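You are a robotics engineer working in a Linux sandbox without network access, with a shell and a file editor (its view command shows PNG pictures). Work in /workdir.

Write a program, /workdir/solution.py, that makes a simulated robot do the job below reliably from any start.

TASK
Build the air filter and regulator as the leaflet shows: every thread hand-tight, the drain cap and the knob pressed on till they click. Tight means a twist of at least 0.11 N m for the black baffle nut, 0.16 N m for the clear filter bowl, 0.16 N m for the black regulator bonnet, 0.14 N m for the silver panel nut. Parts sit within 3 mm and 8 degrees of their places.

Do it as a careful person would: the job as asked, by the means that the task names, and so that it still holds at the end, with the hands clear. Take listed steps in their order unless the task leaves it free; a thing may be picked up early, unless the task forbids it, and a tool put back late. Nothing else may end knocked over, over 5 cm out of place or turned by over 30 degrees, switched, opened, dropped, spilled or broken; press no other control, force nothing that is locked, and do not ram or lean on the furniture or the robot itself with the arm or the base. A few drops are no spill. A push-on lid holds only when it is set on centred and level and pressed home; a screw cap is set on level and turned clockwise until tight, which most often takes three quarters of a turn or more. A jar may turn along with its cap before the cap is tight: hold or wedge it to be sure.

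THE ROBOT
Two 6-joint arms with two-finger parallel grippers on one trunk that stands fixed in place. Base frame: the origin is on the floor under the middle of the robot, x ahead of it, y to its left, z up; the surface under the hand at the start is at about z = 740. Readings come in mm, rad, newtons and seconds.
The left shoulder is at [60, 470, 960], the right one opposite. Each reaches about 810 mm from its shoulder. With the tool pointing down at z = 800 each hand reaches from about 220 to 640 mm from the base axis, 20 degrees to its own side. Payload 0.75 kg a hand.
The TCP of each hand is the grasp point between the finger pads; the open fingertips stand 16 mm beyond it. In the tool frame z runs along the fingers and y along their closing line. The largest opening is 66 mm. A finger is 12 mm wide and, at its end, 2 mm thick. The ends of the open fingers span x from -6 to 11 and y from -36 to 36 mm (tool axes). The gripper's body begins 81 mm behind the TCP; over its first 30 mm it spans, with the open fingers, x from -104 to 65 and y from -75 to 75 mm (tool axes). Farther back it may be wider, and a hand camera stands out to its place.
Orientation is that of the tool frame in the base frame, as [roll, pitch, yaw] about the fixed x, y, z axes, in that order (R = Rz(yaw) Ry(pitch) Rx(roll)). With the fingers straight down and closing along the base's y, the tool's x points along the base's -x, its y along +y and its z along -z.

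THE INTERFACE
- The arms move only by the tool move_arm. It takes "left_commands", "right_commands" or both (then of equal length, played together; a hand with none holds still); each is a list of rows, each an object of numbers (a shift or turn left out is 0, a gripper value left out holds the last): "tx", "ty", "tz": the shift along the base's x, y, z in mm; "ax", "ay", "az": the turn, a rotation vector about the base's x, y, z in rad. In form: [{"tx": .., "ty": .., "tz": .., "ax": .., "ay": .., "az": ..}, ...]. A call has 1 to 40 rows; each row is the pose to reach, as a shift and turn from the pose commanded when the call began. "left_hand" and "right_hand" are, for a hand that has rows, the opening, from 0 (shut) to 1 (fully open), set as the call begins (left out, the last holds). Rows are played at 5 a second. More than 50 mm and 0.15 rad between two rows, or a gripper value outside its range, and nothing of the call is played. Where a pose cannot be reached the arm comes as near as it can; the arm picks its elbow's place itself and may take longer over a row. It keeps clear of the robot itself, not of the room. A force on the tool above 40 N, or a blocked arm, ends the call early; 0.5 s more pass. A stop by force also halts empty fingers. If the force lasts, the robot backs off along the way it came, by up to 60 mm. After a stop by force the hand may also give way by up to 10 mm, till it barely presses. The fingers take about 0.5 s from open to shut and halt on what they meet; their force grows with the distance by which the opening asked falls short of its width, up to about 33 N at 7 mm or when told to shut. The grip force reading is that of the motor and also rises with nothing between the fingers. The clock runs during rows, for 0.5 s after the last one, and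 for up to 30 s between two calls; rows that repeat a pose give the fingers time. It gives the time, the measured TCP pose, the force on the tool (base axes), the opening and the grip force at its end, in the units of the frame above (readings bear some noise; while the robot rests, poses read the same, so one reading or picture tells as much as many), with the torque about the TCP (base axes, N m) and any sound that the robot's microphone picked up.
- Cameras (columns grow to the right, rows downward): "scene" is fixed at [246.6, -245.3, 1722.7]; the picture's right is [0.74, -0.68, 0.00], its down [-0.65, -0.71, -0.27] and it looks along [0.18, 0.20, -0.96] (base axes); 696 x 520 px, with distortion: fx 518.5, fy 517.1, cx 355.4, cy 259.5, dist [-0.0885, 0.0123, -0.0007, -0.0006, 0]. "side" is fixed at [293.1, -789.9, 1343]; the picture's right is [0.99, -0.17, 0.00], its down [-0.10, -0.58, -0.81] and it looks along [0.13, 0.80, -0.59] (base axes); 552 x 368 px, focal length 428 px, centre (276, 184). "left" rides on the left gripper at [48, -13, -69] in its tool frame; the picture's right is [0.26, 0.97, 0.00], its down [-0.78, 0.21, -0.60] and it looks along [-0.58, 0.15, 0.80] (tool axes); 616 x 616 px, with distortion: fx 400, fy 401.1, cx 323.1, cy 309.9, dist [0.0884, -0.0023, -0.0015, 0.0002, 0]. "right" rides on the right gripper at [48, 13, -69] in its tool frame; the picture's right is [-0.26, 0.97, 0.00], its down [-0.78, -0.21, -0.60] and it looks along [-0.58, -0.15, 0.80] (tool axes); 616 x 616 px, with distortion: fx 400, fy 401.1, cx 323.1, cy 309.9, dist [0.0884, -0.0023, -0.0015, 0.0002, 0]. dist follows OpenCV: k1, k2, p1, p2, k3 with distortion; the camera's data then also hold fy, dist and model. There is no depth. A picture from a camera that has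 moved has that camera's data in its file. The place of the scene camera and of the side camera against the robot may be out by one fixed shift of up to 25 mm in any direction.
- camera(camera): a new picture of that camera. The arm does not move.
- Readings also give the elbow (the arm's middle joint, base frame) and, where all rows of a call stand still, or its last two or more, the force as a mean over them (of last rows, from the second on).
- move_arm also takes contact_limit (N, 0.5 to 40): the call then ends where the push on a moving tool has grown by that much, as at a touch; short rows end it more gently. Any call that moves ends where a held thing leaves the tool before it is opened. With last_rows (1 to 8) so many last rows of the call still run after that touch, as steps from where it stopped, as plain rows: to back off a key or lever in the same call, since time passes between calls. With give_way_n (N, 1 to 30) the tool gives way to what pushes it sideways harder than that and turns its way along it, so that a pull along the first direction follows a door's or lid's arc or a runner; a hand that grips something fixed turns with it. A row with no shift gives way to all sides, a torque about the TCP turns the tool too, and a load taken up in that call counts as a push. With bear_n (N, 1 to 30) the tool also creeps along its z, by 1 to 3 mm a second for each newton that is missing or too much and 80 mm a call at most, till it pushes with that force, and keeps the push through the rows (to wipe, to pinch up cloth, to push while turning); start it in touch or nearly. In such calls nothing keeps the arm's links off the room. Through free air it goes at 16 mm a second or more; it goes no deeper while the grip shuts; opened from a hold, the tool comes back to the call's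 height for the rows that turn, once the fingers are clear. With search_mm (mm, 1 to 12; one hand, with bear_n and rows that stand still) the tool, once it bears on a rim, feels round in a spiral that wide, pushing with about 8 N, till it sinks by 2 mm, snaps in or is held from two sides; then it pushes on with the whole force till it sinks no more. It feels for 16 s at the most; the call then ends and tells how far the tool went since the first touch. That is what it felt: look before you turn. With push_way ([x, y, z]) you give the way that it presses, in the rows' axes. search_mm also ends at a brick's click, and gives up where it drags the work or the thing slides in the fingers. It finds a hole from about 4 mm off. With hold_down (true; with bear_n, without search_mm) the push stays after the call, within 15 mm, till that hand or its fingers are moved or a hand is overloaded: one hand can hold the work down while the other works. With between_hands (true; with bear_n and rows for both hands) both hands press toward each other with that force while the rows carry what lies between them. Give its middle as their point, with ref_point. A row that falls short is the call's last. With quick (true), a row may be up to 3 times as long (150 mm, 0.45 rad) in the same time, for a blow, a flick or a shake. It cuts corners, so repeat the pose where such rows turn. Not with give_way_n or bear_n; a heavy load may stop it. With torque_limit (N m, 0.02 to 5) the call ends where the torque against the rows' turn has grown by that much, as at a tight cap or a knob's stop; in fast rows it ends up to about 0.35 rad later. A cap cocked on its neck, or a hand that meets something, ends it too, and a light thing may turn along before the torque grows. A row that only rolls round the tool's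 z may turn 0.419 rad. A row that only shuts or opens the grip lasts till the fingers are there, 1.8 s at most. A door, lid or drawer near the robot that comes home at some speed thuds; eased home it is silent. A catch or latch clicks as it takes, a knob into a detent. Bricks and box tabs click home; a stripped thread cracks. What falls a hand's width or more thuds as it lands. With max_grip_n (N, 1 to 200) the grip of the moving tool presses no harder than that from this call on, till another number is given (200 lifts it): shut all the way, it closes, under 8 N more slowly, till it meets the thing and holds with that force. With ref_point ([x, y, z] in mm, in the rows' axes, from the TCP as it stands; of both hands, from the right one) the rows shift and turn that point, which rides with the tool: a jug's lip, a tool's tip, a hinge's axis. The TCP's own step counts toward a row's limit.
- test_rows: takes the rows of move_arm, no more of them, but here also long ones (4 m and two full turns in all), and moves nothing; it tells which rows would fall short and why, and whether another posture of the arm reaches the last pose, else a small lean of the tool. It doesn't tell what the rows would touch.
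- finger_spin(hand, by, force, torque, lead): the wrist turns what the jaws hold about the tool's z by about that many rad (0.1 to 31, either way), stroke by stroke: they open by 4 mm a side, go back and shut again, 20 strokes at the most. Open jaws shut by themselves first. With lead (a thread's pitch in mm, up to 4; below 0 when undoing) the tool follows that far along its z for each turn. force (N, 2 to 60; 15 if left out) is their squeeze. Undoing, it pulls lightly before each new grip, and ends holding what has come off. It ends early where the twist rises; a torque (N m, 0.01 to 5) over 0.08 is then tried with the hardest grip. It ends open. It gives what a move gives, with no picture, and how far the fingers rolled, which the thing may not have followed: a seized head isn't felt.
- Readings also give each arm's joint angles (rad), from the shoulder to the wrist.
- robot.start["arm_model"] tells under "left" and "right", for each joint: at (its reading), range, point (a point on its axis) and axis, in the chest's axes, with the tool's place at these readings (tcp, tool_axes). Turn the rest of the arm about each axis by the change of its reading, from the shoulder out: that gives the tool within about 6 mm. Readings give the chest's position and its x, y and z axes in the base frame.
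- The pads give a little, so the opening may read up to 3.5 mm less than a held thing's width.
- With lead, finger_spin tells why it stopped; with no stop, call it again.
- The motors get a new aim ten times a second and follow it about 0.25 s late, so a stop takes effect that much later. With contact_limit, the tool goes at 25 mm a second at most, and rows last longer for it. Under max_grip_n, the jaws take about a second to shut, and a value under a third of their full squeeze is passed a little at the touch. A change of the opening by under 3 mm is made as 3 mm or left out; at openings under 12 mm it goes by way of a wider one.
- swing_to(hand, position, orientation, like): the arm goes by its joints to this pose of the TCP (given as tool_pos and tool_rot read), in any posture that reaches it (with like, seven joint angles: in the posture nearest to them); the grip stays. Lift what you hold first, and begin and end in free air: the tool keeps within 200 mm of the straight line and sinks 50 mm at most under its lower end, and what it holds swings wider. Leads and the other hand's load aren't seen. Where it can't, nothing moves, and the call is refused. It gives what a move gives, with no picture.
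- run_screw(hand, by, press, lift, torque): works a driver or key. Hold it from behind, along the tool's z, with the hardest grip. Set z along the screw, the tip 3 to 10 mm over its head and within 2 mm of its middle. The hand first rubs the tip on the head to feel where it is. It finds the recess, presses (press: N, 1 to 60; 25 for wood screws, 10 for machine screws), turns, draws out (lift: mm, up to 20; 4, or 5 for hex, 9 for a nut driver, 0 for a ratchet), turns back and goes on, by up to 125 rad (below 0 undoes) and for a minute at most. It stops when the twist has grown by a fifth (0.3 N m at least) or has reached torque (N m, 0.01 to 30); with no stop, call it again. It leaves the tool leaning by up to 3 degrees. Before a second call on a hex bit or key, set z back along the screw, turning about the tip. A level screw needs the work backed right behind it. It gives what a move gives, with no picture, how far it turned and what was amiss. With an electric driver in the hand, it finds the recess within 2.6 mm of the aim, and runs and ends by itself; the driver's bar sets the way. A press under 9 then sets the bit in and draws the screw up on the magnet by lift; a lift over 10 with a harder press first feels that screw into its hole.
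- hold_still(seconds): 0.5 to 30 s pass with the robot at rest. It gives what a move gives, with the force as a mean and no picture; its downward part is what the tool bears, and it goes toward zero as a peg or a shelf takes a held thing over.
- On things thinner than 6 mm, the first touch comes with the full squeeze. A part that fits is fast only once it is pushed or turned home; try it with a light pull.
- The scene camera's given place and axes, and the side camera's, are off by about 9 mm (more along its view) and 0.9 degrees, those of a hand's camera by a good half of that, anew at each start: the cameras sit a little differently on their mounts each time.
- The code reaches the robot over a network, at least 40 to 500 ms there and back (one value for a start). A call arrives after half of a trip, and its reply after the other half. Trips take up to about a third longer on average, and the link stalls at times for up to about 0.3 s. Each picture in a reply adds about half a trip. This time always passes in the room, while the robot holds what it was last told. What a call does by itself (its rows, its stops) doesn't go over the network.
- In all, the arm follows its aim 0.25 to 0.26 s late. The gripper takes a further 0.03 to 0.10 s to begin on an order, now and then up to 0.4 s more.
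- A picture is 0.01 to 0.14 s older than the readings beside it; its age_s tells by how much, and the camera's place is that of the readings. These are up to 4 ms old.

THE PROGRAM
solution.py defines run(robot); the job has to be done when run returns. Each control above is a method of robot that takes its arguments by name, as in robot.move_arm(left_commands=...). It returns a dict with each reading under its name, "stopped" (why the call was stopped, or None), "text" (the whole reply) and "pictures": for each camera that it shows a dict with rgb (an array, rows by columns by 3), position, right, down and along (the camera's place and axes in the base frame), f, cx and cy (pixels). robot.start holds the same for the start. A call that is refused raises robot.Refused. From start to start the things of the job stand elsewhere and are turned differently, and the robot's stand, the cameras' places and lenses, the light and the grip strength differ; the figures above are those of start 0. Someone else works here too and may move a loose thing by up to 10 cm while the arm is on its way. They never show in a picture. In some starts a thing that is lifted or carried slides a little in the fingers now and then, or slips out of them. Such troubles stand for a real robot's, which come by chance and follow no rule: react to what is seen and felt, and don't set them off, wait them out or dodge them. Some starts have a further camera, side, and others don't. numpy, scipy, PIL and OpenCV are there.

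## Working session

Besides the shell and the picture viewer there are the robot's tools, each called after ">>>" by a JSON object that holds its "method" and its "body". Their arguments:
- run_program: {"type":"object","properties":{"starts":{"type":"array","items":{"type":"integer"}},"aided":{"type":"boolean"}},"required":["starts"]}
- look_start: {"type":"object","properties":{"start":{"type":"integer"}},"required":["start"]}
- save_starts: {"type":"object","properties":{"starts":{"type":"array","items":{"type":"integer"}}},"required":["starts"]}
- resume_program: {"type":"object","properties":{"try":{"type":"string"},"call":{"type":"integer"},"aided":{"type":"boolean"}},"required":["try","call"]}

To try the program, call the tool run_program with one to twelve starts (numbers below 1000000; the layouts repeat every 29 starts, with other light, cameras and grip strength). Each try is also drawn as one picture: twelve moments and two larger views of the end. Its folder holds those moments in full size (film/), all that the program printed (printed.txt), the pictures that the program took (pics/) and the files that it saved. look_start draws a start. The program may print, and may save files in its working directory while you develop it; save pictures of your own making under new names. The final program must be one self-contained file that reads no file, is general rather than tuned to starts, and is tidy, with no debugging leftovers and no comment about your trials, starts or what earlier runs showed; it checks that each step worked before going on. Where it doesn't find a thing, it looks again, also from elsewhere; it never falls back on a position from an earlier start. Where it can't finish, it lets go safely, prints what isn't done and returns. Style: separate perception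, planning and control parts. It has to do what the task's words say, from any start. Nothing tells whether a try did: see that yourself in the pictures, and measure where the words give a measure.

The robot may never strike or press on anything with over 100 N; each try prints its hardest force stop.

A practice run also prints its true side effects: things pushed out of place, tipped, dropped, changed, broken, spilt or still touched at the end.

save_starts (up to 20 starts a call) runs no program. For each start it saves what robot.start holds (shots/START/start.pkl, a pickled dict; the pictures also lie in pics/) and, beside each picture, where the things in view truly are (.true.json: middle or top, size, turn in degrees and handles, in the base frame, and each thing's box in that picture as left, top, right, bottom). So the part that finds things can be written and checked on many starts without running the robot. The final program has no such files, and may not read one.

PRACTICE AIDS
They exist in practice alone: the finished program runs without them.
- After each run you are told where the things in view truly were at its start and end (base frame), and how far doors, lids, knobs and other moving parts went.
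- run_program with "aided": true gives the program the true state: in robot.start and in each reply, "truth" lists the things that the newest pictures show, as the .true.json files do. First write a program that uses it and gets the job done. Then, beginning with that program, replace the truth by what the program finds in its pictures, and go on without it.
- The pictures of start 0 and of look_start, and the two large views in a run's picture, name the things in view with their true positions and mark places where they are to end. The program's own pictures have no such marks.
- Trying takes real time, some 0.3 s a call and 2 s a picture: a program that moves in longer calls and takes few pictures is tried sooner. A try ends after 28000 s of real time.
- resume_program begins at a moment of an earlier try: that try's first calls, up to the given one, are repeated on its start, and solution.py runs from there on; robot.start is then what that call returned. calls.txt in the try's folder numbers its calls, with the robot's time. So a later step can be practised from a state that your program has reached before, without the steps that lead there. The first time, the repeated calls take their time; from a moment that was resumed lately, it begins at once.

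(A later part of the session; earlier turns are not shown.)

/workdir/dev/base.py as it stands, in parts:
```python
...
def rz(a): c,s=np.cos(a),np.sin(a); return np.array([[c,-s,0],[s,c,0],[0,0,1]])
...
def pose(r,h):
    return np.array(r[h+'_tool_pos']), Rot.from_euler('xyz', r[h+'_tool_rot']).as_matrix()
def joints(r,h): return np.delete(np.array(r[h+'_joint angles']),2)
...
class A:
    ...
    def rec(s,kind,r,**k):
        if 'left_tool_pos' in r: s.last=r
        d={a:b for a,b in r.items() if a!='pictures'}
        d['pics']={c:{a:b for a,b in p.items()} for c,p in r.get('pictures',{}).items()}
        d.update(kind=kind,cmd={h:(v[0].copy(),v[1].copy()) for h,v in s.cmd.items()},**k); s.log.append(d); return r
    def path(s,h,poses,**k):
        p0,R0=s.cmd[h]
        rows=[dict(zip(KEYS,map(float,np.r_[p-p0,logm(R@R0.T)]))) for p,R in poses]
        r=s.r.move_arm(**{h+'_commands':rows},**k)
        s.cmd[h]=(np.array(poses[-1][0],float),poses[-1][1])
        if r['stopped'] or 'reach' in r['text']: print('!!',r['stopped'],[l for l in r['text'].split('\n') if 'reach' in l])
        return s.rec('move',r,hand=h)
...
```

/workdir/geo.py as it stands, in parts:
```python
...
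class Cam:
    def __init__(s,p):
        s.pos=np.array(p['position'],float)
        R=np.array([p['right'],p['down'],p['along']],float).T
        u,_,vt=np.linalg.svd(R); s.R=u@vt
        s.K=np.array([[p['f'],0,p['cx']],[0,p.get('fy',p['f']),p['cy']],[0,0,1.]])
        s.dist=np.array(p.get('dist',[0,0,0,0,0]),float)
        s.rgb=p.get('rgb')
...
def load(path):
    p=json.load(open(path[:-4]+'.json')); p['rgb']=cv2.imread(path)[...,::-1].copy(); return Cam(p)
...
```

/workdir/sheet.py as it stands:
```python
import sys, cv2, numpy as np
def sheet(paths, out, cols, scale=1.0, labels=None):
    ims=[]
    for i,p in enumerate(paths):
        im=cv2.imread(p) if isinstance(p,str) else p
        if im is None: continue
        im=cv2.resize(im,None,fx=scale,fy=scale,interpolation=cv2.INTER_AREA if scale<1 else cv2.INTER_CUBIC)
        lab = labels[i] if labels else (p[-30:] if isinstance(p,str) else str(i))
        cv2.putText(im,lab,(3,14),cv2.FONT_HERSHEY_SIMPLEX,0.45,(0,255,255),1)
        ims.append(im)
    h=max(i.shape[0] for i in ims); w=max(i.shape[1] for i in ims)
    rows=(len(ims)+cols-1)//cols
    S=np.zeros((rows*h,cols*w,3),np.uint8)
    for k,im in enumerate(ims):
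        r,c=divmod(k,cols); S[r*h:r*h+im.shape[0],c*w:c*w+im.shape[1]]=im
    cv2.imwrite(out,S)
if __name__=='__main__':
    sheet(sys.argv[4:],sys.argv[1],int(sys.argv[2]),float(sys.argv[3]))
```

View /workdir/v/a.png

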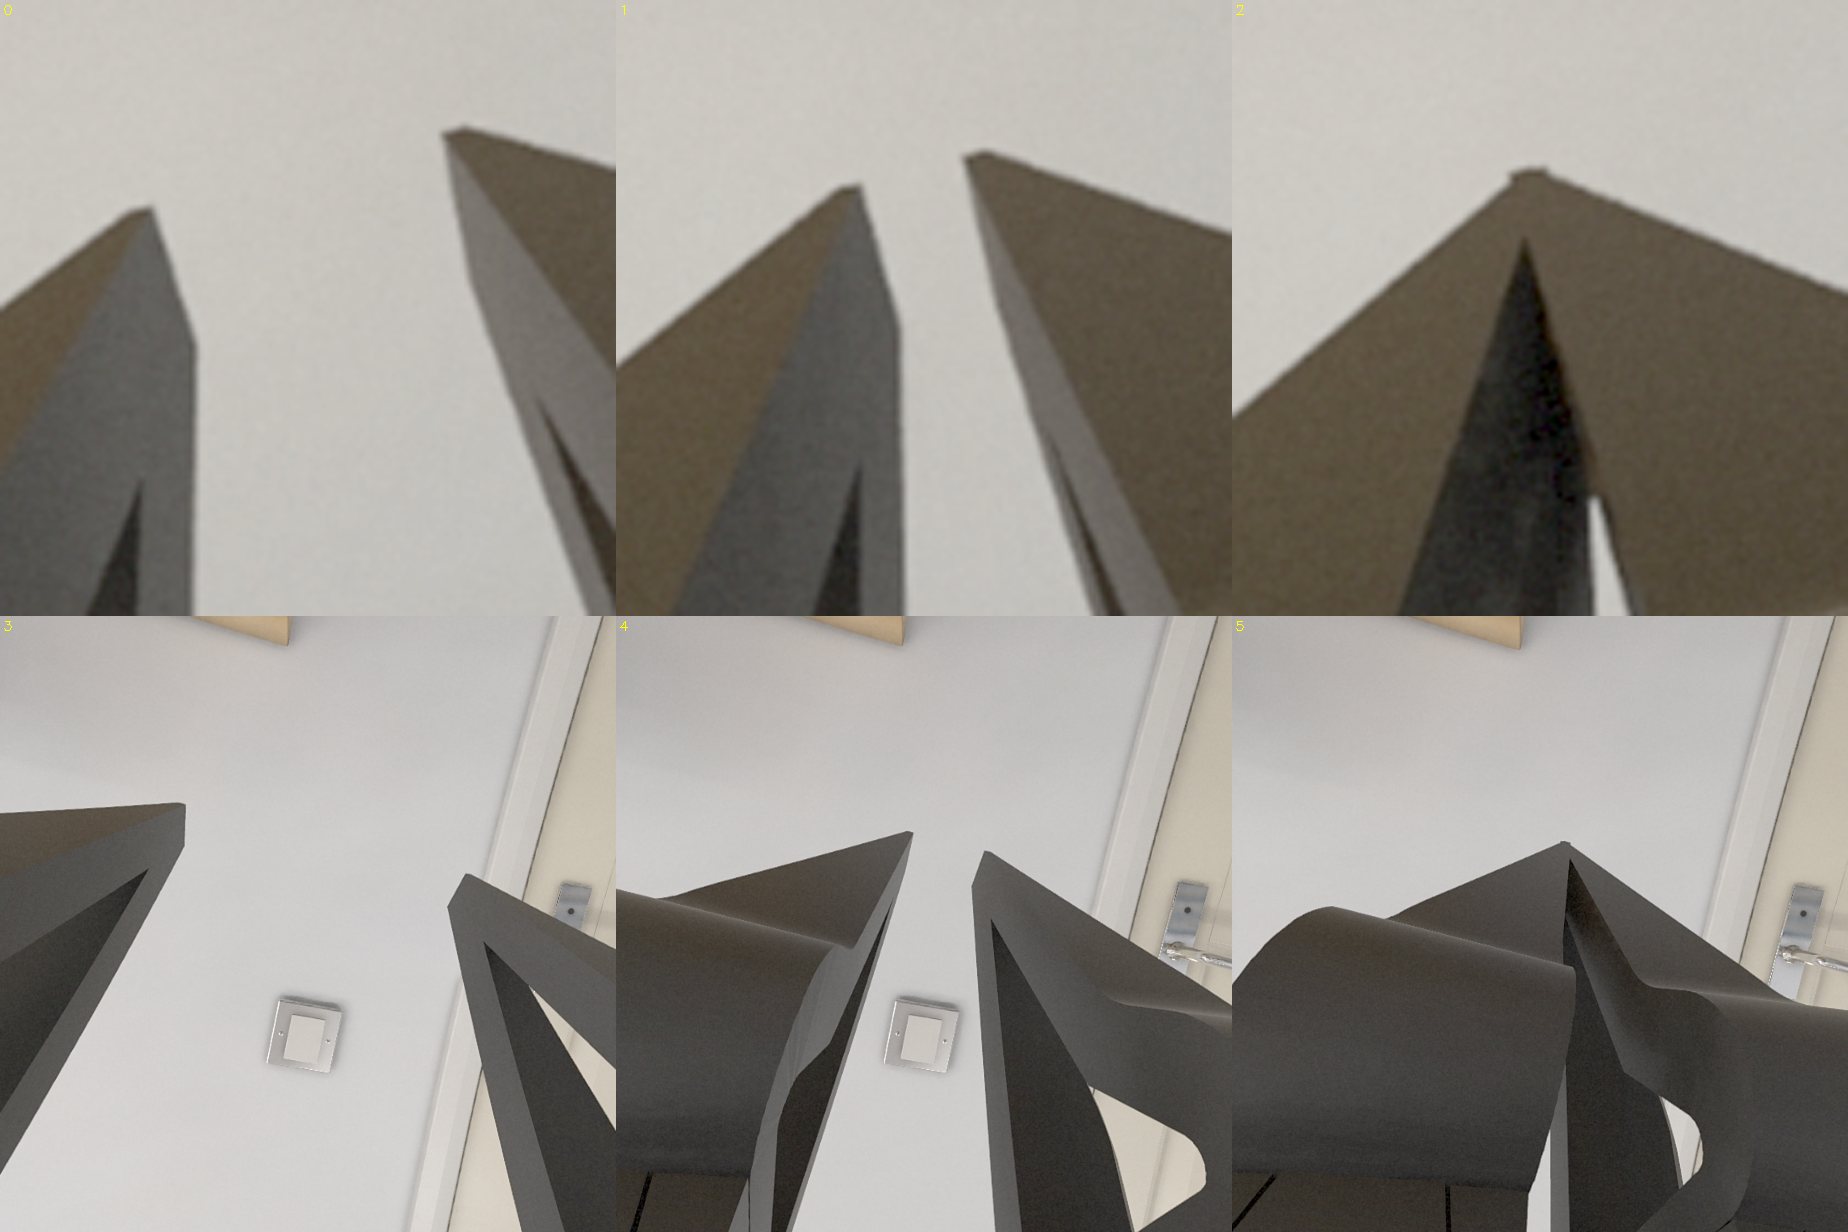

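```bash
cd /workdir; mkdir -p src; cat > src/00_head.py <<'E'
"""Assemble the air filter and regulator shown on the leaflet."""
import cv2
import numpy as np
from scipy.optimize import least_squares
from scipy.spatial import ConvexHull
from scipy.spatial.transform import Rotation

# =====================================================================================
# Geometry (mm, rad; poses are 4 x 4 matrices)
# =====================================================================================

UP = np.array([0.0, 0.0, 1.0])


def unit(v):
    v = np.asarray(v, float)
    return v / np.maximum(np.linalg.norm(v, axis=-1, keepdims=True), 1e-12)


def turn(rotvec):
    return cv2.Rodrigues(np.asarray(rotvec, float))[0]


def turn_of(rotation):
    return Rotation.from_matrix(rotation).as_rotvec()


def about_y(angle):
    c, s = np.cos(angle), np.sin(angle)
    return np.array([[c, 0, s], [0, 1, 0], [-s, 0, c]])


def about_z(angle):
    c, s = np.cos(angle), np.sin(angle)
    return np.array([[c, -s, 0], [s, c, 0], [0, 0, 1]])


def turn_between(a, b):
    """The smallest rotation that takes the direction a to the direction b."""
    axis = np.cross(a, b)
    if np.linalg.norm(axis) < 1e-9:
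        return np.eye(3) if np.dot(a, b) > 0 else turn(np.pi * unit(np.cross(a, [0.6, 0.8, 0.1])))
    return turn(unit(axis) * angle_between(a, b))


def angle_between(a, b):
    return float(np.arctan2(np.linalg.norm(np.cross(a, b)), np.dot(a, b)))


def wrap(angle):
    return (angle + np.pi) % (2 * np.pi) - np.pi


def frame(position=(0, 0, 0), rotation=None):
    pose = np.eye(4)
    pose[:3, 3] = position
    if rotation is not None:
        pose[:3, :3] = rotation
    return pose


def inverse(pose):
    return frame(-pose[:3, :3].T @ pose[:3, 3], pose[:3, :3].T)


def apply(pose, points):
    return np.asarray(points, float) @ pose[:3, :3].T + pose[:3, 3]


def nudged(pose, step):
    """The pose shifted by step[:3] and turned about its origin by step[3:], in outer axes."""
    return frame(pose[:3, 3] + step[:3], turn(step[3:]) @ pose[:3, :3])


def shifted(pose, shift):
    return frame(pose[:3, 3] + shift, pose[:3, :3])


def difference(pose, origin):
    """The step for which nudged(origin, step) is pose."""
    return np.r_[pose[:3, 3] - origin[:3, 3], turn_of(pose[:3, :3] @ origin[:3, :3].T)]


def swung(pose, pivot, rotation):
    """The pose turned about a point."""
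    return frame(pivot + rotation @ (pose[:3, 3] - pivot), rotation @ pose[:3, :3])

E
cat > dev/eng.py <<'E'
exec(open('/workdir/src/00_head.py').read())
import json, pickle, glob
np.set_printoptions(suppress=True,linewidth=200,precision=2)
class Picture:
    def __init__(self, data):
        self.rgb = np.asarray(data['rgb'])
        left, _, right = np.linalg.svd(np.array([data['right'], data['down'], data['along']], float).T)
        self.pose = frame(data['position'], left @ right)
        self.matrix = np.array([[data['f'], 0, data['cx']], [0, data.get('fy', data['f']), data['cy']], [0, 0, 1.0]])
        self.dist = np.array(data.get('dist', np.zeros(5)), float)
        self.tones = cv2.GaussianBlur((self.rgb / np.float32(255)) ** np.float32(0.7), (0, 0), 0.7)
    def project_local(self, points):
        depth = np.maximum(points[..., 2], 1e-3)
        x, y = points[..., 0] / depth, points[..., 1] / depth
        k1, k2, p1, p2, k3 = self.dist
        r2 = np.minimum(x * x + y * y, 3.0)
        gain = 1 + r2 * (k1 + r2 * (k2 + r2 * k3))
        u = x * gain + 2 * p1 * x * y + p2 * (r2 + 2 * x * x)
        v = y * gain + p1 * (r2 + 2 * y * y) + 2 * p2 * x * y
        return np.stack([u, v], -1) * np.diag(self.matrix)[:2] + self.matrix[:2, 2]
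    def project(self, points):
        return self.project_local(apply(inverse(self.pose), points))
    def rays(self, pixels):
        pixels = np.asarray(pixels, float)
        flat = cv2.undistortPoints(pixels.reshape(-1, 1, 2), self.matrix, self.dist).reshape(-1, 2)
        return unit(np.c_[flat, np.ones(len(flat))] @ self.pose[:3, :3].T).reshape(pixels.shape[:-1] + (3,))
    def hit(self,uv,z):
        d=self.rays(uv); o=self.pose[:3,3]; return o+d*((z-o[2])/d[...,2])[...,None]
    def inside(self,uv,m=3):
        h,w=self.rgb.shape[:2]
        return (uv[...,0]>m)&(uv[...,0]<w-1-m)&(uv[...,1]>m)&(uv[...,1]<h-1-m)
    def profile(self,uv,n,reach):
        d=np.arange(-reach-1,reach+1.01,0.5); t=np.c_[-n[:,1],n[:,0]]
        acc=0
        for s in (-1.2,0,1.2):
            g=(uv[:,None]+d[None,:,None]*n[:,None]+s*t[:,None]).astype(np.float32)
            acc=acc+cv2.remap(self.tones,g[...,0],g[...,1],cv2.INTER_LINEAR,borderMode=cv2.BORDER_REPLICATE)
        acc/=3
        return d[1:-1],acc[:,2:]-acc[:,:-2]
    def edges(self,uv,n,reach,sigma,sign=None,sat=0.06,thr=0.008):
        d,g=self.profile(uv,n,reach)
        s=np.linalg.norm(g,axis=2)
        if sign is not None: s=np.where(sign[:,None]*g.sum(2)>=0,s,0)
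        pk=(s[:,1:-1]>s[:,:-2])&(s[:,1:-1]>=s[:,2:])&(s[:,1:-1]>thr)
        sc=np.where(pk,np.minimum(s[:,1:-1]/sat,1+0.1*np.log(np.maximum(s[:,1:-1]/sat,1)))*np.exp(-0.5*(d[1:-1]/sigma)**2),0)
        k=sc.argmax(1)+1; i=np.arange(len(k))
        a,b,c=s[i,k-1],s[i,k],s[i,k+1]
        off=d[k]+0.25*(a-c)/np.minimum(a-2*b+c,-1e-9)
        ok=sc.max(1)>0
        return np.where(ok,off,0),np.where(ok,np.minimum(b/sat,1),0)
def loadpic(path):
    p=json.load(open(path[:-4]+'.json')); p['rgb']=cv2.imread(path)[...,::-1].copy(); return Picture(p)
def read_pose(r,h): return frame(r[h+'_tool_pos'],Rotation.from_euler('xyz',r[h+'_tool_rot']).as_matrix())
def truth(s):
    th={}
    for f in glob.glob(f'/workdir/shots/{s}/pics/*.true.json'):
        for t in json.load(open(f))['things']: th[t['name']]=t
    return th
def draw(pic,uv,k=1,col=(0,255,255),box=None,gamma=0.7,im=None):
    if box is None: box=(0,0,pic.rgb.shape[1],pic.rgb.shape[0])
    if im is None:
        im=(255*(pic.rgb[box[1]:box[3],box[0]:box[2],::-1]/255.)**gamma).astype('u1')
        im=cv2.resize(im,None,fx=k,fy=k,interpolation=cv2.INTER_CUBIC)
    for u,v in np.asarray(uv).reshape(-1,2):
        if abs(u)<5000 and abs(v)<5000: cv2.circle(im,(int(round(((u-box[0]+.5)*k-.5)*16)),int(round(((v-box[1]+.5)*k-.5)*16))),10 if k<2 else 16,col,-1,cv2.LINE_AA,4)
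    return im
E
cat > dev/fing.py <<'E'
import sys; sys.path[:0]=['/workdir/dev','/workdir']
from eng import *
from sheet import sheet
L=pickle.load(open('runs/006_start0/log.pkl','rb'))
obs=[]
for d in L:
    if d.get('tag')=='finger':
        h=list(d['pics'])[0]; p=Picture(d['pics'][h]); w=d['at'][h+'_grip_width']
        M=inverse(read_pose(d['at'],h))@p.pose
        obs.append((h,w,p,M))
print(obs[0][3].round(4)); print(obs[7][3].round(4))
# hand-picked corners: right camera, openings 66 and 33
def tri(a,b,sy):
    (h,w1,p1,M),(h,w2,p2,_)=obs[0],obs[2]
    def f(X): return np.r_[p1.project_local(apply(inverse(M),X+[0,sy*w1/2,0]))-a,p2.project_local(apply(inverse(M),X+[0,sy*w2/2,0]))-b]
    r=least_squares(f,[0,0,0.]); return r.x,r.fun
print(tri((214,268),(275,254),-1),tri((229,298),(286,286),-1),tri((202,331),(269,317),-1),tri((474,204),(403,222),1),tri((474,241),(408,256),1),tri((510,263),(429,282),1),sep='\n')
print(tri((73,483),(183,463),-1),tri((55,412),(170,392),-1))
E
python3 dev/fing.py
```

```text
[[ -0.26  -0.78  -0.58  46.94]
 [  0.97  -0.21  -0.15  11.42]
 [  0.    -0.6    0.8  -67.98]
 [  0.     0.     0.     1.  ]]
[[  0.26  -0.77  -0.58  47.65]
 [  0.97   0.2    0.15 -12.26]
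 [ -0.    -0.6    0.8  -68.8 ]
 [  0.     0.     0.     1.  ]]
(array([ 2.51,  3.57, 21.71]), array([ 0.03,  0.15, -0.03, -0.14]))
(array([-8.21,  2.84, 23.27]), array([ 0.08,  0.35, -0.08, -0.35]))
(array([-4.2 ,  1.51,  4.85]), array([ 0.03,  0.16, -0.03, -0.15]))
(array([ 1.91,  3.06, 23.38]), array([ 0.02,  0.08, -0.02, -0.08]))
(array([-8.67,  3.17, 24.86]), array([-0.04, -0.16,  0.04,  0.16]))
(array([-4.58,  5.  ,  5.8 ]), array([ 0.14,  0.65, -0.15, -0.68]))
(array([  2.89,  -3.83, -35.21]), array([ 0.07,  0.35, -0.06, -0.34])) (array([ 12.75,  -2.23, -31.09]), array([ 0.33,  1.61, -0.32, -1.58]))
```

```bash
cd /workdir; cat > dev/fing2.py <<'E'
import sys; sys.path[:0]=['/workdir/dev','/workdir']
from eng import *
from sheet import sheet
L=pickle.load(open('runs/006_start0/log.pkl','rb'))
Ms={'left':[],'right':[]}; groups={}
for s in range(40):
    st=pickle.load(open(f'shots/{s}/start.pkl','rb'))
    for h in Ms:
        p=Picture(st['pictures'][h]); Ms[h].append(inverse(read_pose(st,h))@p.pose)
        if s: groups[(s,h)]=[(st[h+'_grip_width'],p)]
NOM={}
for h in Ms:
    D=np.array([difference(m,Ms[h][0]) for m in Ms[h]]); NOM[h]=nudged(Ms[h][0],D.mean(0)); print(h,D.std(0).round(4)); print(NOM[h].round(4).tolist())
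for d in L:
    if d.get('tag')=='finger':
        h=list(d['pics'])[0]; w=d['at'][h+'_grip_width']
        if w>3: groups.setdefault((0,h),[]).append((w,Picture(d['pics'][h])))
# geometry: A(x,y,z) B(x,y,z) C(y) D(x,y at z=-25) E(x,y at z=-5)
g=np.array([5.5,0,16, -5.5,0,17.5, 1.2, -13,2, 10,10.])
def lines(g):
    A=g[:3];B=g[3:6];C=A+[0,g[6],0];D=np.r_[g[7:9],-25];E=np.r_[g[9:11],-5]
    return [(A,B,np.linspace(.15,.85,8)),(B,D,np.linspace(.03,1,16)),(C,E,np.linspace(.05,1,14))]
def pts(g,w):
    P=[];T=[]
    for sy in (1,-1):
        for a,b,t in lines(g):
            P.append((a+t[:,None]*(b-a)+[0,w/2,0])*[1,sy,1]); T.append(np.tile(unit(b-a)*[1,sy,1],(len(t),1)))
    return np.vstack(P),np.vstack(T)
def corr(p,M,w,g,reach,sig):
    P,T=pts(g,w); I=inverse(M); uv=p.project_local(apply(I,P)); t=unit(p.project_local(apply(I,P+T*.2))-uv)
    n=np.c_[-t[:,1],t[:,0]]
    # orient n outward from the finger
    half=len(P)//2; cen=np.r_[np.tile([0,w/2+2,5],(half,1)),np.tile([0,-w/2-2,5],(half,1))]
    n*=np.sign(((uv-p.project_local(apply(I,cen)))*n).sum(1))[:,None]
    off,wt=p.edges(uv,n,reach,sig,sign=np.ones(len(n)),sat=0.1,thr=0.03); wt*=p.inside(uv)
    return uv+off[:,None]*n,n,wt
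X={k:np.zeros(6) for k in groups}
S0=np.r_[[3]*3,[.006]*3]
def res(k,x,g,C):
    M=nudged(NOM[k[1]],x); I=inverse(M)
    return np.concatenate([((p.project_local(apply(I,pts(g,w)[0]))-uv)*n).sum(1)*wt for (w,p),(uv,n,wt) in zip(groups[k],C)])
def fitcam(k,g,reach,sig):
    C=[corr(p,nudged(NOM[k[1]],X[k]),w,g,reach,sig) for w,p in groups[k]]
    X[k]=least_squares(lambda x:np.r_[res(k,x,g,C)/.4,x/S0],X[k],loss='soft_l1',x_scale=S0).x
    return C
for k in groups:
    for reach,sig in ((45,40),(25,20),(12,8)): fitcam(k,g,reach,sig)
for it in range(7):
    reach=(16,12,8,6,4,3,3)[it]
    Cs={k:fitcam(k,g,reach,reach*.6) for k in groups}
    H=np.eye(len(g))*1e-3; b=np.zeros(len(g)); tot=[]
    for k in groups:
        r=res(k,X[k],g,Cs[k]); W=1/np.sqrt(1+(r/.5)**2)/.4; tot.append(np.median(abs(r)))
        Jg=np.array([(res(k,X[k],g+e*1e-3,Cs[k])-r)/1e-3 for e in np.eye(len(g))]).T*W[:,None]
        Jx=np.array([(res(k,X[k]+e*1e-5,g,Cs[k])-r)/1e-5 for e in np.eye(6)]).T*W[:,None]
        Hx=np.linalg.inv(Jx.T@Jx+np.diag(1/S0**2)); bx=Jx.T@(r*W)+X[k]/S0**2
        H+=Jg.T@Jg-Jg.T@Jx@Hx@Jx.T@Jg; b+=Jg.T@(r*W)-Jg.T@Jx@Hx@bx
    g=g-np.linalg.solve(H,b); print(it,g,np.median(tot).round(3),np.max(tot).round(2))
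Cs={k:fitcam(k,g,5,3) for k in groups}
A=np.array(list(X.values())); print('mean',A.mean(0).round(4).tolist(),'std',A.std(0).round(4).tolist(), abs(A).max(0).round(3).tolist()); print(X[(0,'left')].round(4).tolist(),X[(0,'right')].round(4).tolist())
for h in Ms:
  for (w,p),C in zip(groups[(0,h)],Cs[(0,h)]): print(h,w,(((p.project_local(apply(inverse(nudged(NOM[h],X[(0,h)])),pts(g,w)[0]))-C[0])*C[1]).sum(1))[::4])
pickle.dump((NOM,X,g),open('dev/fing.pkl','wb'))
E
python3 dev/fing2.py
```

```text
left [0.21 0.14 0.35 0.   0.   0.  ]
[[0.2562, -0.7758, -0.5766, 47.7891], [0.9666, 0.2056, 0.1528, -12.2279], [0.0, -0.5965, 0.8026, -68.6667], [0.0, 0.0, 0.0, 1.0]]
right [0.28 0.18 0.36 0.   0.   0.  ]
[[-0.2558, -0.7758, -0.5768, 46.794], [0.9667, -0.2053, -0.1526, 11.4077], [-0.0, -0.5966, 0.8025, -67.6328], [0.0, 0.0, 0.0, 1.0]]
0 [  6.83  -0.01  20.47  -2.87   0.01  21.13   2.92 -14.45   2.72  12.9   11.33] 0.669 2.05
1 [  5.46  -0.01  22.01  -2.16   0.12  22.73  10.54 -15.33   2.86  14.64  10.76] 0.106 0.82
2 [  5.2   -0.01  17.47  -2.15   0.23  18.13  12.13 -12.74   2.09  13.14  10.78] 0.224 0.86
3 [  4.77  -0.1   19.13  -2.55   0.25  19.63  12.47 -14.04   2.31  13.44  10.36] 0.069 0.8
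4 [  4.64  -0.07  17.59  -2.55   0.19  18.1   12.11 -13.77   2.35  12.86  10.35] 0.184 0.58
5 [  4.65  -0.19  17.61  -2.64   0.16  18.34  11.72 -14.53   2.64  12.74  10.43] 0.074 0.54
6 [  5.23  -0.18  17.28  -2.51   0.12  18.03  10.09 -14.79   2.82  12.64  10.54] 0.134 0.41
mean [-0.316, 0.5689, -0.584, 0.004, 0.0031, 0.0036] std [3.9804, 4.7087, 7.8087, 0.029, 0.0461, 0.034] [14.988, 22.673, 32.137, 0.155, 0.243, 0.14]
[-1.7108, 1.3936, 0.2934, 0.0113, -0.0032, 0.0126] [4.2006, -4.9349, -7.3966, -0.0168, 0.0253, -0.0084]
left 66.0 [-0.46 -0.45 -0.14 -0.46 -0.64 -0.97 -1.77 -1.13 -0.41  0.47  0.39 -0.    0.34  0.17 -0.14 -0.49  0.09 -0.03 -0.12]
left 50.0 [-0.11 -0.27  0.08  0.14  0.26  0.3  -1.14 -0.64 -0.25  0.4  -0.26 -0.5  -0.16  0.16  0.37  0.83  1.74  1.19  0.32]
left 33.0 [ 0.01 -0.12  0.1   0.76  1.3   1.92 -0.12 -0.25  0.04  0.05 -0.23 -0.73 -0.43  0.34  1.12  2.13  4.07  2.66  1.05]
left 17.0 [ 0.36  0.02  0.03  0.87  2.    3.21  1.    0.63  0.25 -0.18 -0.37 -0.94 -0.62  0.51  1.86  3.42 -0.11  4.4   1.7 ]
left 6.0 [ 0.47  0.09 -0.26  0.83  2.86 -1.    1.96  1.39  0.52 -0.33 -0.57 -1.25 -0.89  0.22  0.77  2.27 -0.24 -0.46  2.45]
left 65.6 [-0.31 -0.26  0.12 -0.14 -0.35 -0.78 -1.85 -1.07 -0.37  0.54  0.51  0.36  0.61  0.45  0.19 -0.05 -0.13 -0.16 -0.45]
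right 66.0 [ 0.15 -0.33  0.75  0.4  -0.01 -0.54 -0.28 -0.04 -0.46 -0.18 -0.62 -0.77  0.33 -0.08 -0.51 -1.07 -0.92 -0.37  0.05]
right 50.0 [ 0.03 -0.51  0.46  0.33  0.4   0.47  1.42  1.1   0.55 -0.08 -0.35 -0.63  0.43  0.49  0.5   0.67 -0.13 -0.05  0.07]
right 33.0 [ 0.09 -0.43 -0.04  0.45  1.12  1.64  3.55  2.67  1.18 -0.05 -0.14 -0.41  0.64  1.05  1.68  2.5   0.82  0.53  0.23]
right 17.0 [-0.03 -0.34 -0.32  0.49  1.61  2.7   0.15  4.16  2.3  -0.14  0.13 -0.4   0.64  1.65  2.71  3.8   1.83  1.16  0.27]
right 6.0 [ 0.18 -0.26 -0.41  0.67  1.96  3.43  0.06 -0.03  2.95 -0.29  0.23 -0.3   0.94  1.96  3.24 -0.6   2.84  1.72  0.42]
right 65.6 [ 0.28 -0.1   1.11  0.64  0.27 -0.23 -0.21 -0.1  -0.6  -0.35 -0.59 -0.56  0.71  0.4  -0.16 -0.72 -1.01 -0.49  0.05]
```

```bash
cd /workdir; python3 - <<'E'
s=open('dev/fing2.py').read()
s=s.replace("if s: groups[(s,h)]","if s and ALL: groups[(s,h)]").replace("L=pickle","ALL=len(sys.argv)>1\nL=pickle",1)
s=s.replace("g=np.array([5.5,0,16, -5.5,0,17.5, 1.2, -13,2, 10,10.])","g=np.array([5.4,0,15.8, -5.4,0,17.4, 1.2, -13,2, 12,10.])")
s=s.replace("C=A+[0,g[6],0]","C=A+[0,g[6],0]")
s=s.replace("for k in groups:\n    for reach,sig in ((45,40),(25,20),(12,8)): fitcam(k,g,reach,sig)",
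"""X[(0,'right')][:3]=[3.2,-3.2,-6.8]
for k in groups:
    for reach,sig in ((45,40),(25,20),(12,8))[2*(k[0]==0):]: fitcam(k,g,reach,sig)""")
s=s.replace("H=np.eye(len(g))*1e-3; b=np.zeros(len(g))","PR=np.array([.1,.1,.1,.1,.1,.1,10,.01,.01,.01,.01]);H=np.diag(PR); b=PR*(g-g0)").replace("def lines(g)","g0=g.copy()\ndef lines(g)")
s=s.replace("reach=(16,12,8,6,4,3,3)[it]","reach=(25,20,12,8,6,4,3)[it]")
s=s.replace("[::4])\n","[::4]) if w in (66,17) else 0\n")
s+='''
ims=[]
for h in Ms:
  for w,p in groups[(0,h)][0:5:2]: ims.append(draw(p,p.project_local(apply(inverse(nudged(NOM[h],X[(0,h)])),pts(g,w)[0]))))
sheet(ims,'v/a.png',3,0.8)
'''
open('dev/fing2.py','w').write(s)
E
python3 dev/fing2.py
```

```text
left [0.21 0.14 0.35 0.   0.   0.  ]
[[0.2562, -0.7758, -0.5766, 47.7891], [0.9666, 0.2056, 0.1528, -12.2279], [0.0, -0.5965, 0.8026, -68.6667], [0.0, 0.0, 0.0, 1.0]]
right [0.28 0.18 0.36 0.   0.   0.  ]
[[-0.2558, -0.7758, -0.5768, 46.794], [0.9667, -0.2053, -0.1526, 11.4077], [-0.0, -0.5966, 0.8025, -67.6328], [0.0, 0.0, 0.0, 1.0]]
0 [  5.35   0.02  18.87  -4.22  -0.12  18.75   1.5  -18.72   3.62  10.38  12.12] 0.614 0.62
1 [  5.61  -0.04  17.81  -4.18  -0.12  17.84   1.55 -19.06   3.81  10.14  11.74] 0.199 0.21
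2 [  5.59  -0.03  19.01  -4.16  -0.12  18.84   1.7  -19.8    4.14  10.34  12.3 ] 0.175 0.19
3 [  5.58  -0.01  18.11  -4.15  -0.13  17.81   1.68 -19.75   4.2   10.12  11.94] 0.146 0.16
4 [  5.59  -0.01  19.35  -4.14  -0.13  19.08   1.7  -20.3    4.38  10.37  12.53] 0.137 0.15
5 [  5.57  -0.01  17.98  -4.16  -0.13  17.65   1.68 -19.83   4.25  10.08  11.91] 0.133 0.14
6 [  5.58  -0.01  19.48  -4.14  -0.13  19.19   1.73 -20.4    4.41  10.39  12.58] 0.129 0.14
mean [-0.2551, -1.9937, -1.1028, -0.0051, -0.0003, 0.0006] std [3.5731, 1.4449, 3.5914, 0.0001, 0.0064, 0.0013] [3.828, 3.439, 4.694, 0.005, 0.007, 0.002]
[-3.8282, -0.5488, 2.4887, -0.005, -0.0066, 0.0019] [3.3179, -3.4386, -4.6942, -0.0052, 0.0061, -0.0006]
left 66.0 [ 0.13  0.11 -0.1  -0.21 -0.06 -0.08  0.03 -0.13 -0.23 -0.36 -0.1  -0.11 -0.23 -0.25 -0.29 -0.3  -0.45 -0.06 -0.05]
left 17.0 [-0.16 -0.02 -0.07 -0.13 -0.21 -0.18  0.3   0.24  0.3   0.25 -0.01 -0.02 -0.03  0.02  0.01  0.08 -0.01 -0.13 -0.04]
right 66.0 [-0.11 -0.11 -0.16 -0.27 -0.31 -0.37 -0.1  -0.28 -0.32  0.24 -0.2  -0.01  0.29 -0.02 -0.04  0.03  0.05  0.01 -0.03]
right 17.0 [ 0.42  0.01  0.2   0.15  0.16  0.14  0.   -0.02 -0.22 -0.08 -0.16  0.1   0.18  0.09  0.11  0.22  0.39  0.39  0.32]
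```

View /workdir/v/a.png

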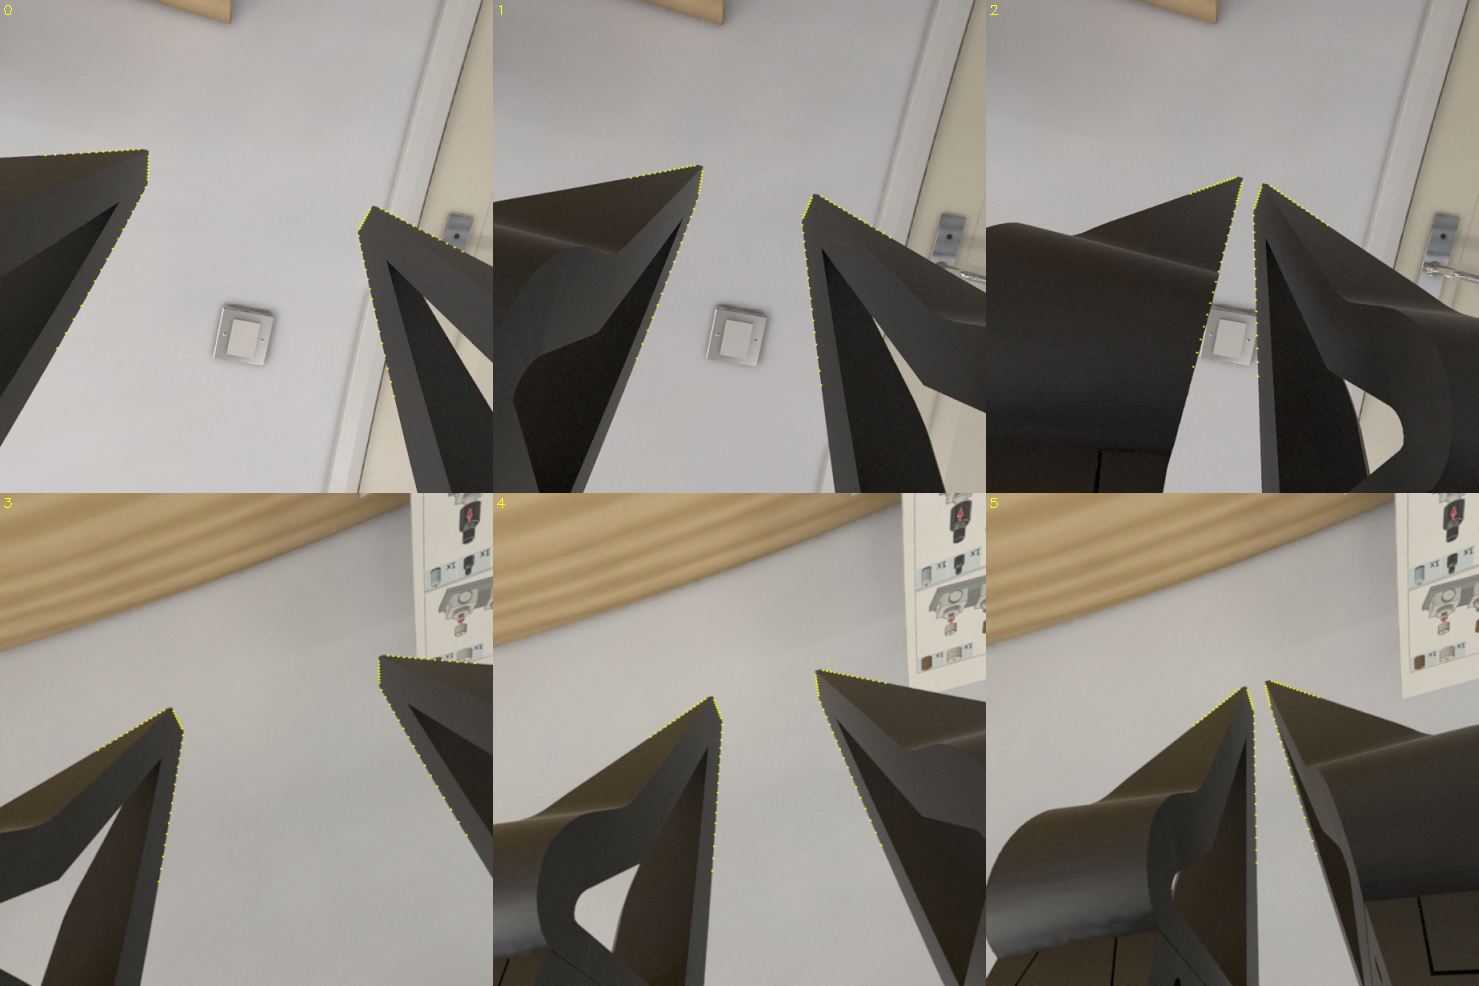

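```bash
cd /workdir; python3 - <<'E'
s=open('dev/fing2.py').read()
s=s.replace("g=np.array([5.4,0,15.8, -5.4,0,17.4, 1.2, -13,2, 12,10.])","g=np.array([5.58,0,18.7, -4.15,-0.13,18.4, 1.7, -20.1,4.33, 10.25,12.25])")
s=s.replace("g=g-np.linalg.solve(H,b)","g=g-0.5*np.linalg.solve(H,b)").replace("reach=(25,20,12,8,6,4,3)[it]","reach=(10,8,6,5,4,4,3)[it]")
s=s[:s.index("for h in Ms:\n  for (w,p),C")]+"pickle.dump((NOM,X,g),open('dev/fing.pkl','wb'))\nfor h in Ms: print(h,np.median([v for k,v in X.items() if k[1]==h],0).round(4).tolist())\nprint([(k,np.median(abs(res(k,X[k],g,Cs[k]))).round(2),(Cs[k][0][2]>0).mean().round(2)) for k in groups if np.median(abs(res(k,X[k],g,Cs[k])))>.25 or (Cs[k][0][2]>0).mean()<.8])"
open('dev/fing3.py','w').write(s)
E
python3 dev/fing3.py all | tail -14
```

```text
right [0.28 0.18 0.36 0.   0.   0.  ]
[[-0.2558, -0.7758, -0.5768, 46.794], [0.9667, -0.2053, -0.1526, 11.4077], [-0.0, -0.5966, 0.8025, -67.6328], [0.0, 0.0, 0.0, 1.0]]
0 [  6.32   0.04  18.7   -3.32  -0.07  18.44   2.16 -18.73   4.18  11.36  11.86] 0.079 2.12
1 [  6.67   0.07  18.62  -2.9   -0.03  18.38   2.49 -17.88   4.05  11.94  11.57] 0.088 1.44
2 [  6.81   0.08  18.18  -2.72  -0.01  17.98   2.73 -17.25   3.9   12.14  11.22] 0.085 1.1
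3 [  6.84   0.09  17.86  -2.64   0.01  17.7    2.95 -16.81   3.78  12.25  10.94] 0.083 1.11
4 [  6.83   0.09  18.12  -2.62   0.02  17.97   3.09 -16.69   3.74  12.41  10.91] 0.081 0.5
5 [  6.82   0.09  18.18  -2.6    0.03  18.04   3.19 -16.57   3.69  12.48  10.85] 0.085 0.4
6 [  6.82   0.08  18.12  -2.59   0.03  17.99   3.25 -16.47   3.65  12.5   10.78] 0.086 0.32
mean [-0.3851, -0.2828, -0.6334, -0.0003, 0.0028, -0.005] std [4.4008, 5.2825, 7.9998, 0.0325, 0.046, 0.0402] [18.981, 22.711, 35.939, 0.168, 0.245, 0.254]
[-1.5783, 0.0499, 0.9335, 0.001, -0.0099, 0.0043] [5.1738, -3.9668, -6.4499, -0.01, 0.0081, -0.0028]
left [-0.9479, -0.1508, 1.7488, 0.0024, -0.0047, -0.0006]
right [0.3602, 0.4511, 0.5183, -0.0039, -0.0087, -0.0009]
[((2, 'left'), np.float64(0.27), np.float64(0.78)), ((3, 'left'), np.float64(0.1), np.float64(0.75)), ((4, 'left'), np.float64(0.22), np.float64(0.7)), ((7, 'left'), np.float64(0.44), np.float64(0.86)), ((10, 'right'), np.float64(0.06), np.float64(0.76)), ((11, 'left'), np.float64(0.31), np.float64(0.75)), ((13, 'left'), np.float64(0.05), np.float64(0.68)), ((15, 'left'), np.float64(0.1), np.float64(0.66)), ((18, 'right'), np.float64(0.14), np.float64(0.7)), ((23, 'right'), np.float64(0.15), np.float64(0.7)), ((26, 'left'), np.float64(0.42), np.float64(0.82)), ((36, 'left'), np.float64(0.13), np.float64(0.75)), ((39, 'right'), np.float64(0.54), np.float64(0.64)), ((0, 'right'), np.float64(0.27), np.float64(1.0)), ((0, 'left'), np.float64(0.26), np.float64(1.0))]
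```

```bash
cd /workdir
cat >> dev/eng.py <<'E'

class Turned:
    """profile rows (r,z,flag): flag 1 = the circle at this vertex is an edge"""
    def __init__(s,profile,pose=None,sil=None):
        a=np.array(profile,float); s.rz=a[:,:2]; s.flag=a[:,2]>0; s.pose=np.eye(4) if pose is None else pose; s.sil=sil
    def edges(s,eye,n=40,m=8):
        e=apply(inverse(s.pose),eye); P=[];T=[];O=[];ID=[]
        a=np.arange(n)*2*np.pi/n; ring=np.c_[np.cos(a),np.sin(a),0*a]; tan=np.c_[-ring[:,1],ring[:,0],0*a]
        d=np.diff(s.rz,axis=0); nor=unit(np.c_[d[:,1],-d[:,0]])
        for i,(r,z) in enumerate(s.rz):
            if s.flag[i]:
                o=unit(nor[max(i-1,0)]+nor[min(i,len(nor)-1)])
                P.append(ring*r+[0,0,z]); T.append(tan); O.append(ring*o[0]+[0,0,o[1]]); ID+= [i]*n
        rho=np.hypot(e[0],e[1]); az=np.arctan2(e[1],e[0]); t=(np.arange(m)+.5)/m
        for i,((r0,z0),(dr,dz)) in enumerate(zip(s.rz,d)):
            if dz<1.5 or (s.sil is not None and i not in s.sil): continue
            c=(r0+(e[2]-z0)*dr/dz)/rho
            for sg in (1,-1):
                b=az+sg*np.arccos(np.clip(c,-1,1)); u=np.array([np.cos(b),np.sin(b),0])
                P.append(np.outer(r0+t*dr,u)+np.outer(z0+t*dz,UP)); T.append(np.tile(unit(u*dr+UP*dz),(m,1))); O.append(np.tile((u*nor[i,0]+UP*nor[i,1])*(1 if abs(c)<1 else -1),(m,1))); ID+=[100+i]*m
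        R=s.pose[:3,:3].T
        return apply(s.pose,np.vstack(P)),np.vstack(T)@R,np.vstack(O)@R,np.array(ID)
    def hides(s,P,eye):
        I=inverse(s.pose); p=apply(I,P); d=apply(I,eye)-p; out=np.zeros(len(p),bool)
        with np.errstate(all='ignore'):
          for (r0,z0),(r1,z1) in zip(s.rz,s.rz[1:]):
            if abs(z1-z0)<1e-6:
                t=(z0-p[:,2])/d[:,2]; r=np.hypot(p[:,0]+t*d[:,0],p[:,1]+t*d[:,1])
                out|=(t>0)&(t<1)&(r>=min(r0,r1))&(r<=max(r0,r1)); continue
            k=(r1-r0)/(z1-z0); rp=r0+k*(p[:,2]-z0)
            A=d[:,0]**2+d[:,1]**2-(k*d[:,2])**2; B=p[:,0]*d[:,0]+p[:,1]*d[:,1]-rp*k*d[:,2]; C=p[:,0]**2+p[:,1]**2-rp**2
            q=np.sqrt(B*B-A*C)
            for t in ((-B-q)/A,(-B+q)/A):
                z=p[:,2]+t*d[:,2]; out|=(t>0)&(t<1)&(z>=min(z0,z1))&(z<=max(z0,z1))
        return out
class Box:
    def __init__(s,lo,hi,rad=0.,skip_bottom=False,n=10,use=True):
        s.lo=np.array(lo,float); s.hi=np.array(hi,float); s.rad=rad; s.n=n; s.use=use; s.skip=skip_bottom
    def edges(s,eye):
        P=[];T=[];O=[];ID=[]; t=(np.arange(s.n)+.5)/s.n; lo=s.lo+s.rad; hi=s.hi-s.rad
        for k in range(3):
            i,j=(k+1)%3,(k+2)%3
            for si in (-1,1):
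                for sj in (-1,1):
                    c=np.zeros(3); c[i]=hi[i] if si>0 else lo[i]; c[j]=hi[j] if sj>0 else lo[j]
                    vi,vj=(eye[i]-c[i])*si-s.rad,(eye[j]-c[j])*sj-s.rad
                    sil=vi*vj<0
                    o=np.zeros(3)
                    if sil:
                        v=eye-c; v[k]=0; D=np.linalg.norm(v); v/=D; w=np.cross(np.eye(3)[k],v)
                        if w[i]*si+w[j]*sj<0: w=-w
                        o=v*s.rad/D+w*np.sqrt(1-(s.rad/D)**2)
                    else: o[i]=si*.707; o[j]=sj*.707
                    p=np.tile(c+o*s.rad,(s.n,1)); p[:,k]=lo[k]+t*(hi[k]-lo[k])
                    bottom=k!=2 and c[2]==lo[2]
                    good=s.use and (sil or s.rad==0) and not (bottom and s.skip)
                    P.append(p);T.append(np.tile(np.eye(3)[k],(s.n,1)));O.append(np.tile(o*(1 if good else -3),(s.n,1))); ID+=[k*4+(si>0)*2+(sj>0)]*s.n
        return np.vstack(P),np.vstack(T),np.vstack(O),np.array(ID)
    def hides(s,P,eye):
        d=eye-P; m=s.rad*.4
        with np.errstate(all='ignore'):
            a=(s.lo+m-P)/d; b=(s.hi-m-P)/d
        return np.maximum(np.minimum(a,b).max(1),0)<np.minimum(np.maximum(a,b).min(1),1)
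class Convex:
    def __init__(s,pts,pose=None):
        s.pts=np.array(pts,float) if pose is None else apply(pose,pts); s.eq=ConvexHull(s.pts).equations
    def hides(s,P,eye,margin=0.):
        a=P@s.eq[:,:3].T+s.eq[:,3]-margin; b=(eye-P)@s.eq[:,:3].T
        with np.errstate(all='ignore'): t=-a/b
        return np.maximum(np.where(b<0,t,0).max(1),0)<np.minimum(np.where(b>0,t,1).min(1),1)
FINGER=[[(7.2,0,17),(7.2,1.7,17),(-2.55,0,16.8),(-2.55,1.7,16.8),(18,26,-38),(18,5,-38),(-33,8,-66),(-33,30,-66),(10,8,-66)],
        [(15,4,-28),(15,24,-28),(24,4,-34),(24,27,-34),(29,4,-45),(29,28,-45),(27,5,-62),(27,30,-62),(0,5,-62),(0,30,-62)]]
def fingers(tool,w): return [Convex((np.array(f,float)+[0,w/2,0])*[1,sy,1],tool) for f in FINGER for sy in (1,-1)]
NOM,_,_=pickle.load(open('/workdir/dev/fing.pkl','rb'))
MOUNT0={'left':nudged(NOM['left'],np.array([-2.3,-.55,.6,-.005,-.0066,.0019])),'right':nudged(NOM['right'],np.array([4.9,-3.44,-6.5,-.0052,.0061,-.0006]))}
E
cat > dev/fix0.py <<'E'
import sys; sys.path[:0]=['/workdir/dev','/workdir']
from eng import *
from sheet import sheet
G=dict(px0=443,px1=537,py0=-104,py1=77,pz=762,fx=490,fy=30,gy=-65,hx=32,hy=32,bz=802,rad=3,fr=22,fz=812,gr=21,gz=814,bore=7.5,sr=3.5,sz=872,gaz=782,gar=17,gax=448,cx=20,cz=795,mx0=305,mx1=590,my0=-320,my1=300,hy2=32,hx2=32,bz2=802)
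def build(G,o=(0,-50)):
    g=type('g',(),G); o=np.r_[o,0]
    F=frame(o+[g.fx,g.fy,0]); R=frame(o+[g.fx,g.gy,0])
    return dict(plate=Box(o+[g.px0,g.py0,752],o+[g.px1,g.py1,g.pz],n=16),
      fb=Box(o+[g.fx-g.hx,g.fy-g.hy,g.pz-g.rad],o+[g.fx+g.hx,g.fy+g.hy,g.bz],g.rad,True),
      gb=Box(o+[g.fx-g.hx2,g.gy-g.hy2,g.pz-g.rad],o+[g.fx+g.hx2,g.gy+g.hy2,g.bz2],g.rad,True),
      con=Box(o+[g.fx-g.cx,g.gy,g.pz],o+[g.fx+g.cx,g.fy,g.cz]),
      fboss=Turned([(g.fr,g.bz,0),(g.fr,g.fz,1),(g.sr,g.fz,0),(g.sr,g.sz,0),(0,g.sz,0)],F),
      gboss=Turned([(g.gr,g.bz2,0),(g.gr,g.gz,1),(g.bore,g.gz,1),(g.bore,g.gz-12,0),(0,g.gz-12,0)],R),
      gauge=Turned([(g.gar,0,0),(g.gar,g.fx-g.hx2-g.gax,1),(0,g.fx-g.hx2-g.gax,0)],frame(o+[g.fx-g.hx2,g.gy,g.gaz],about_y(-np.pi/2))),
      mat=Box(o+[g.mx0,g.my0,740],o+[g.mx1,g.my1,752],n=30))
def samples(B,eye):
    E=[b.edges(eye) for b in B.values()]
    return [np.concatenate([e[i] for e in E]) for i in range(3)]+[np.concatenate([[f'{k}{j}' for j in e[3]] for k,e in zip(B,E)])]
def visible(pic,B,P,O,h,w=66):
    eye=pic.pose[:3,3]; v=pic.inside(pic.project(P))&(apply(inverse(pic.pose),P)[:,2]>20)
    for b in B.values(): v&=~b.hides(P+O*.25,eye)
    if h in MOUNT0:
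        for f in fingers(pic.pose@inverse(MOUNT0[h]),w): v&=~f.hides(P,eye,.5)
    return v&(np.linalg.norm(O,axis=1)<2)
L=pickle.load(open('runs/006_start0/log.pkl','rb'))
V=[(list(d['pics'])[0],Picture(list(d['pics'].values())[0]),d['at']) for d in L if d['kind']=='cam' and not d.get('tag') and list(d['pics'])[0] in NOM]
if __name__=='__main__':
    B=build(G); ims=[]
    for i in (0,2,8,15,20,27):
        h,p,_=V[i]; p.pose=p.pose@inverse(NOM[h])@MOUNT0[h]
        P,T,O,ID=samples(B,p.pose[:3,3]); ims.append(draw(p,p.project(P[visible(p,B,P,O,h)])))
    sheet(ims,'v/a.png',3,1)
E
python3 dev/fix0.py
```

```text
(no output)
```

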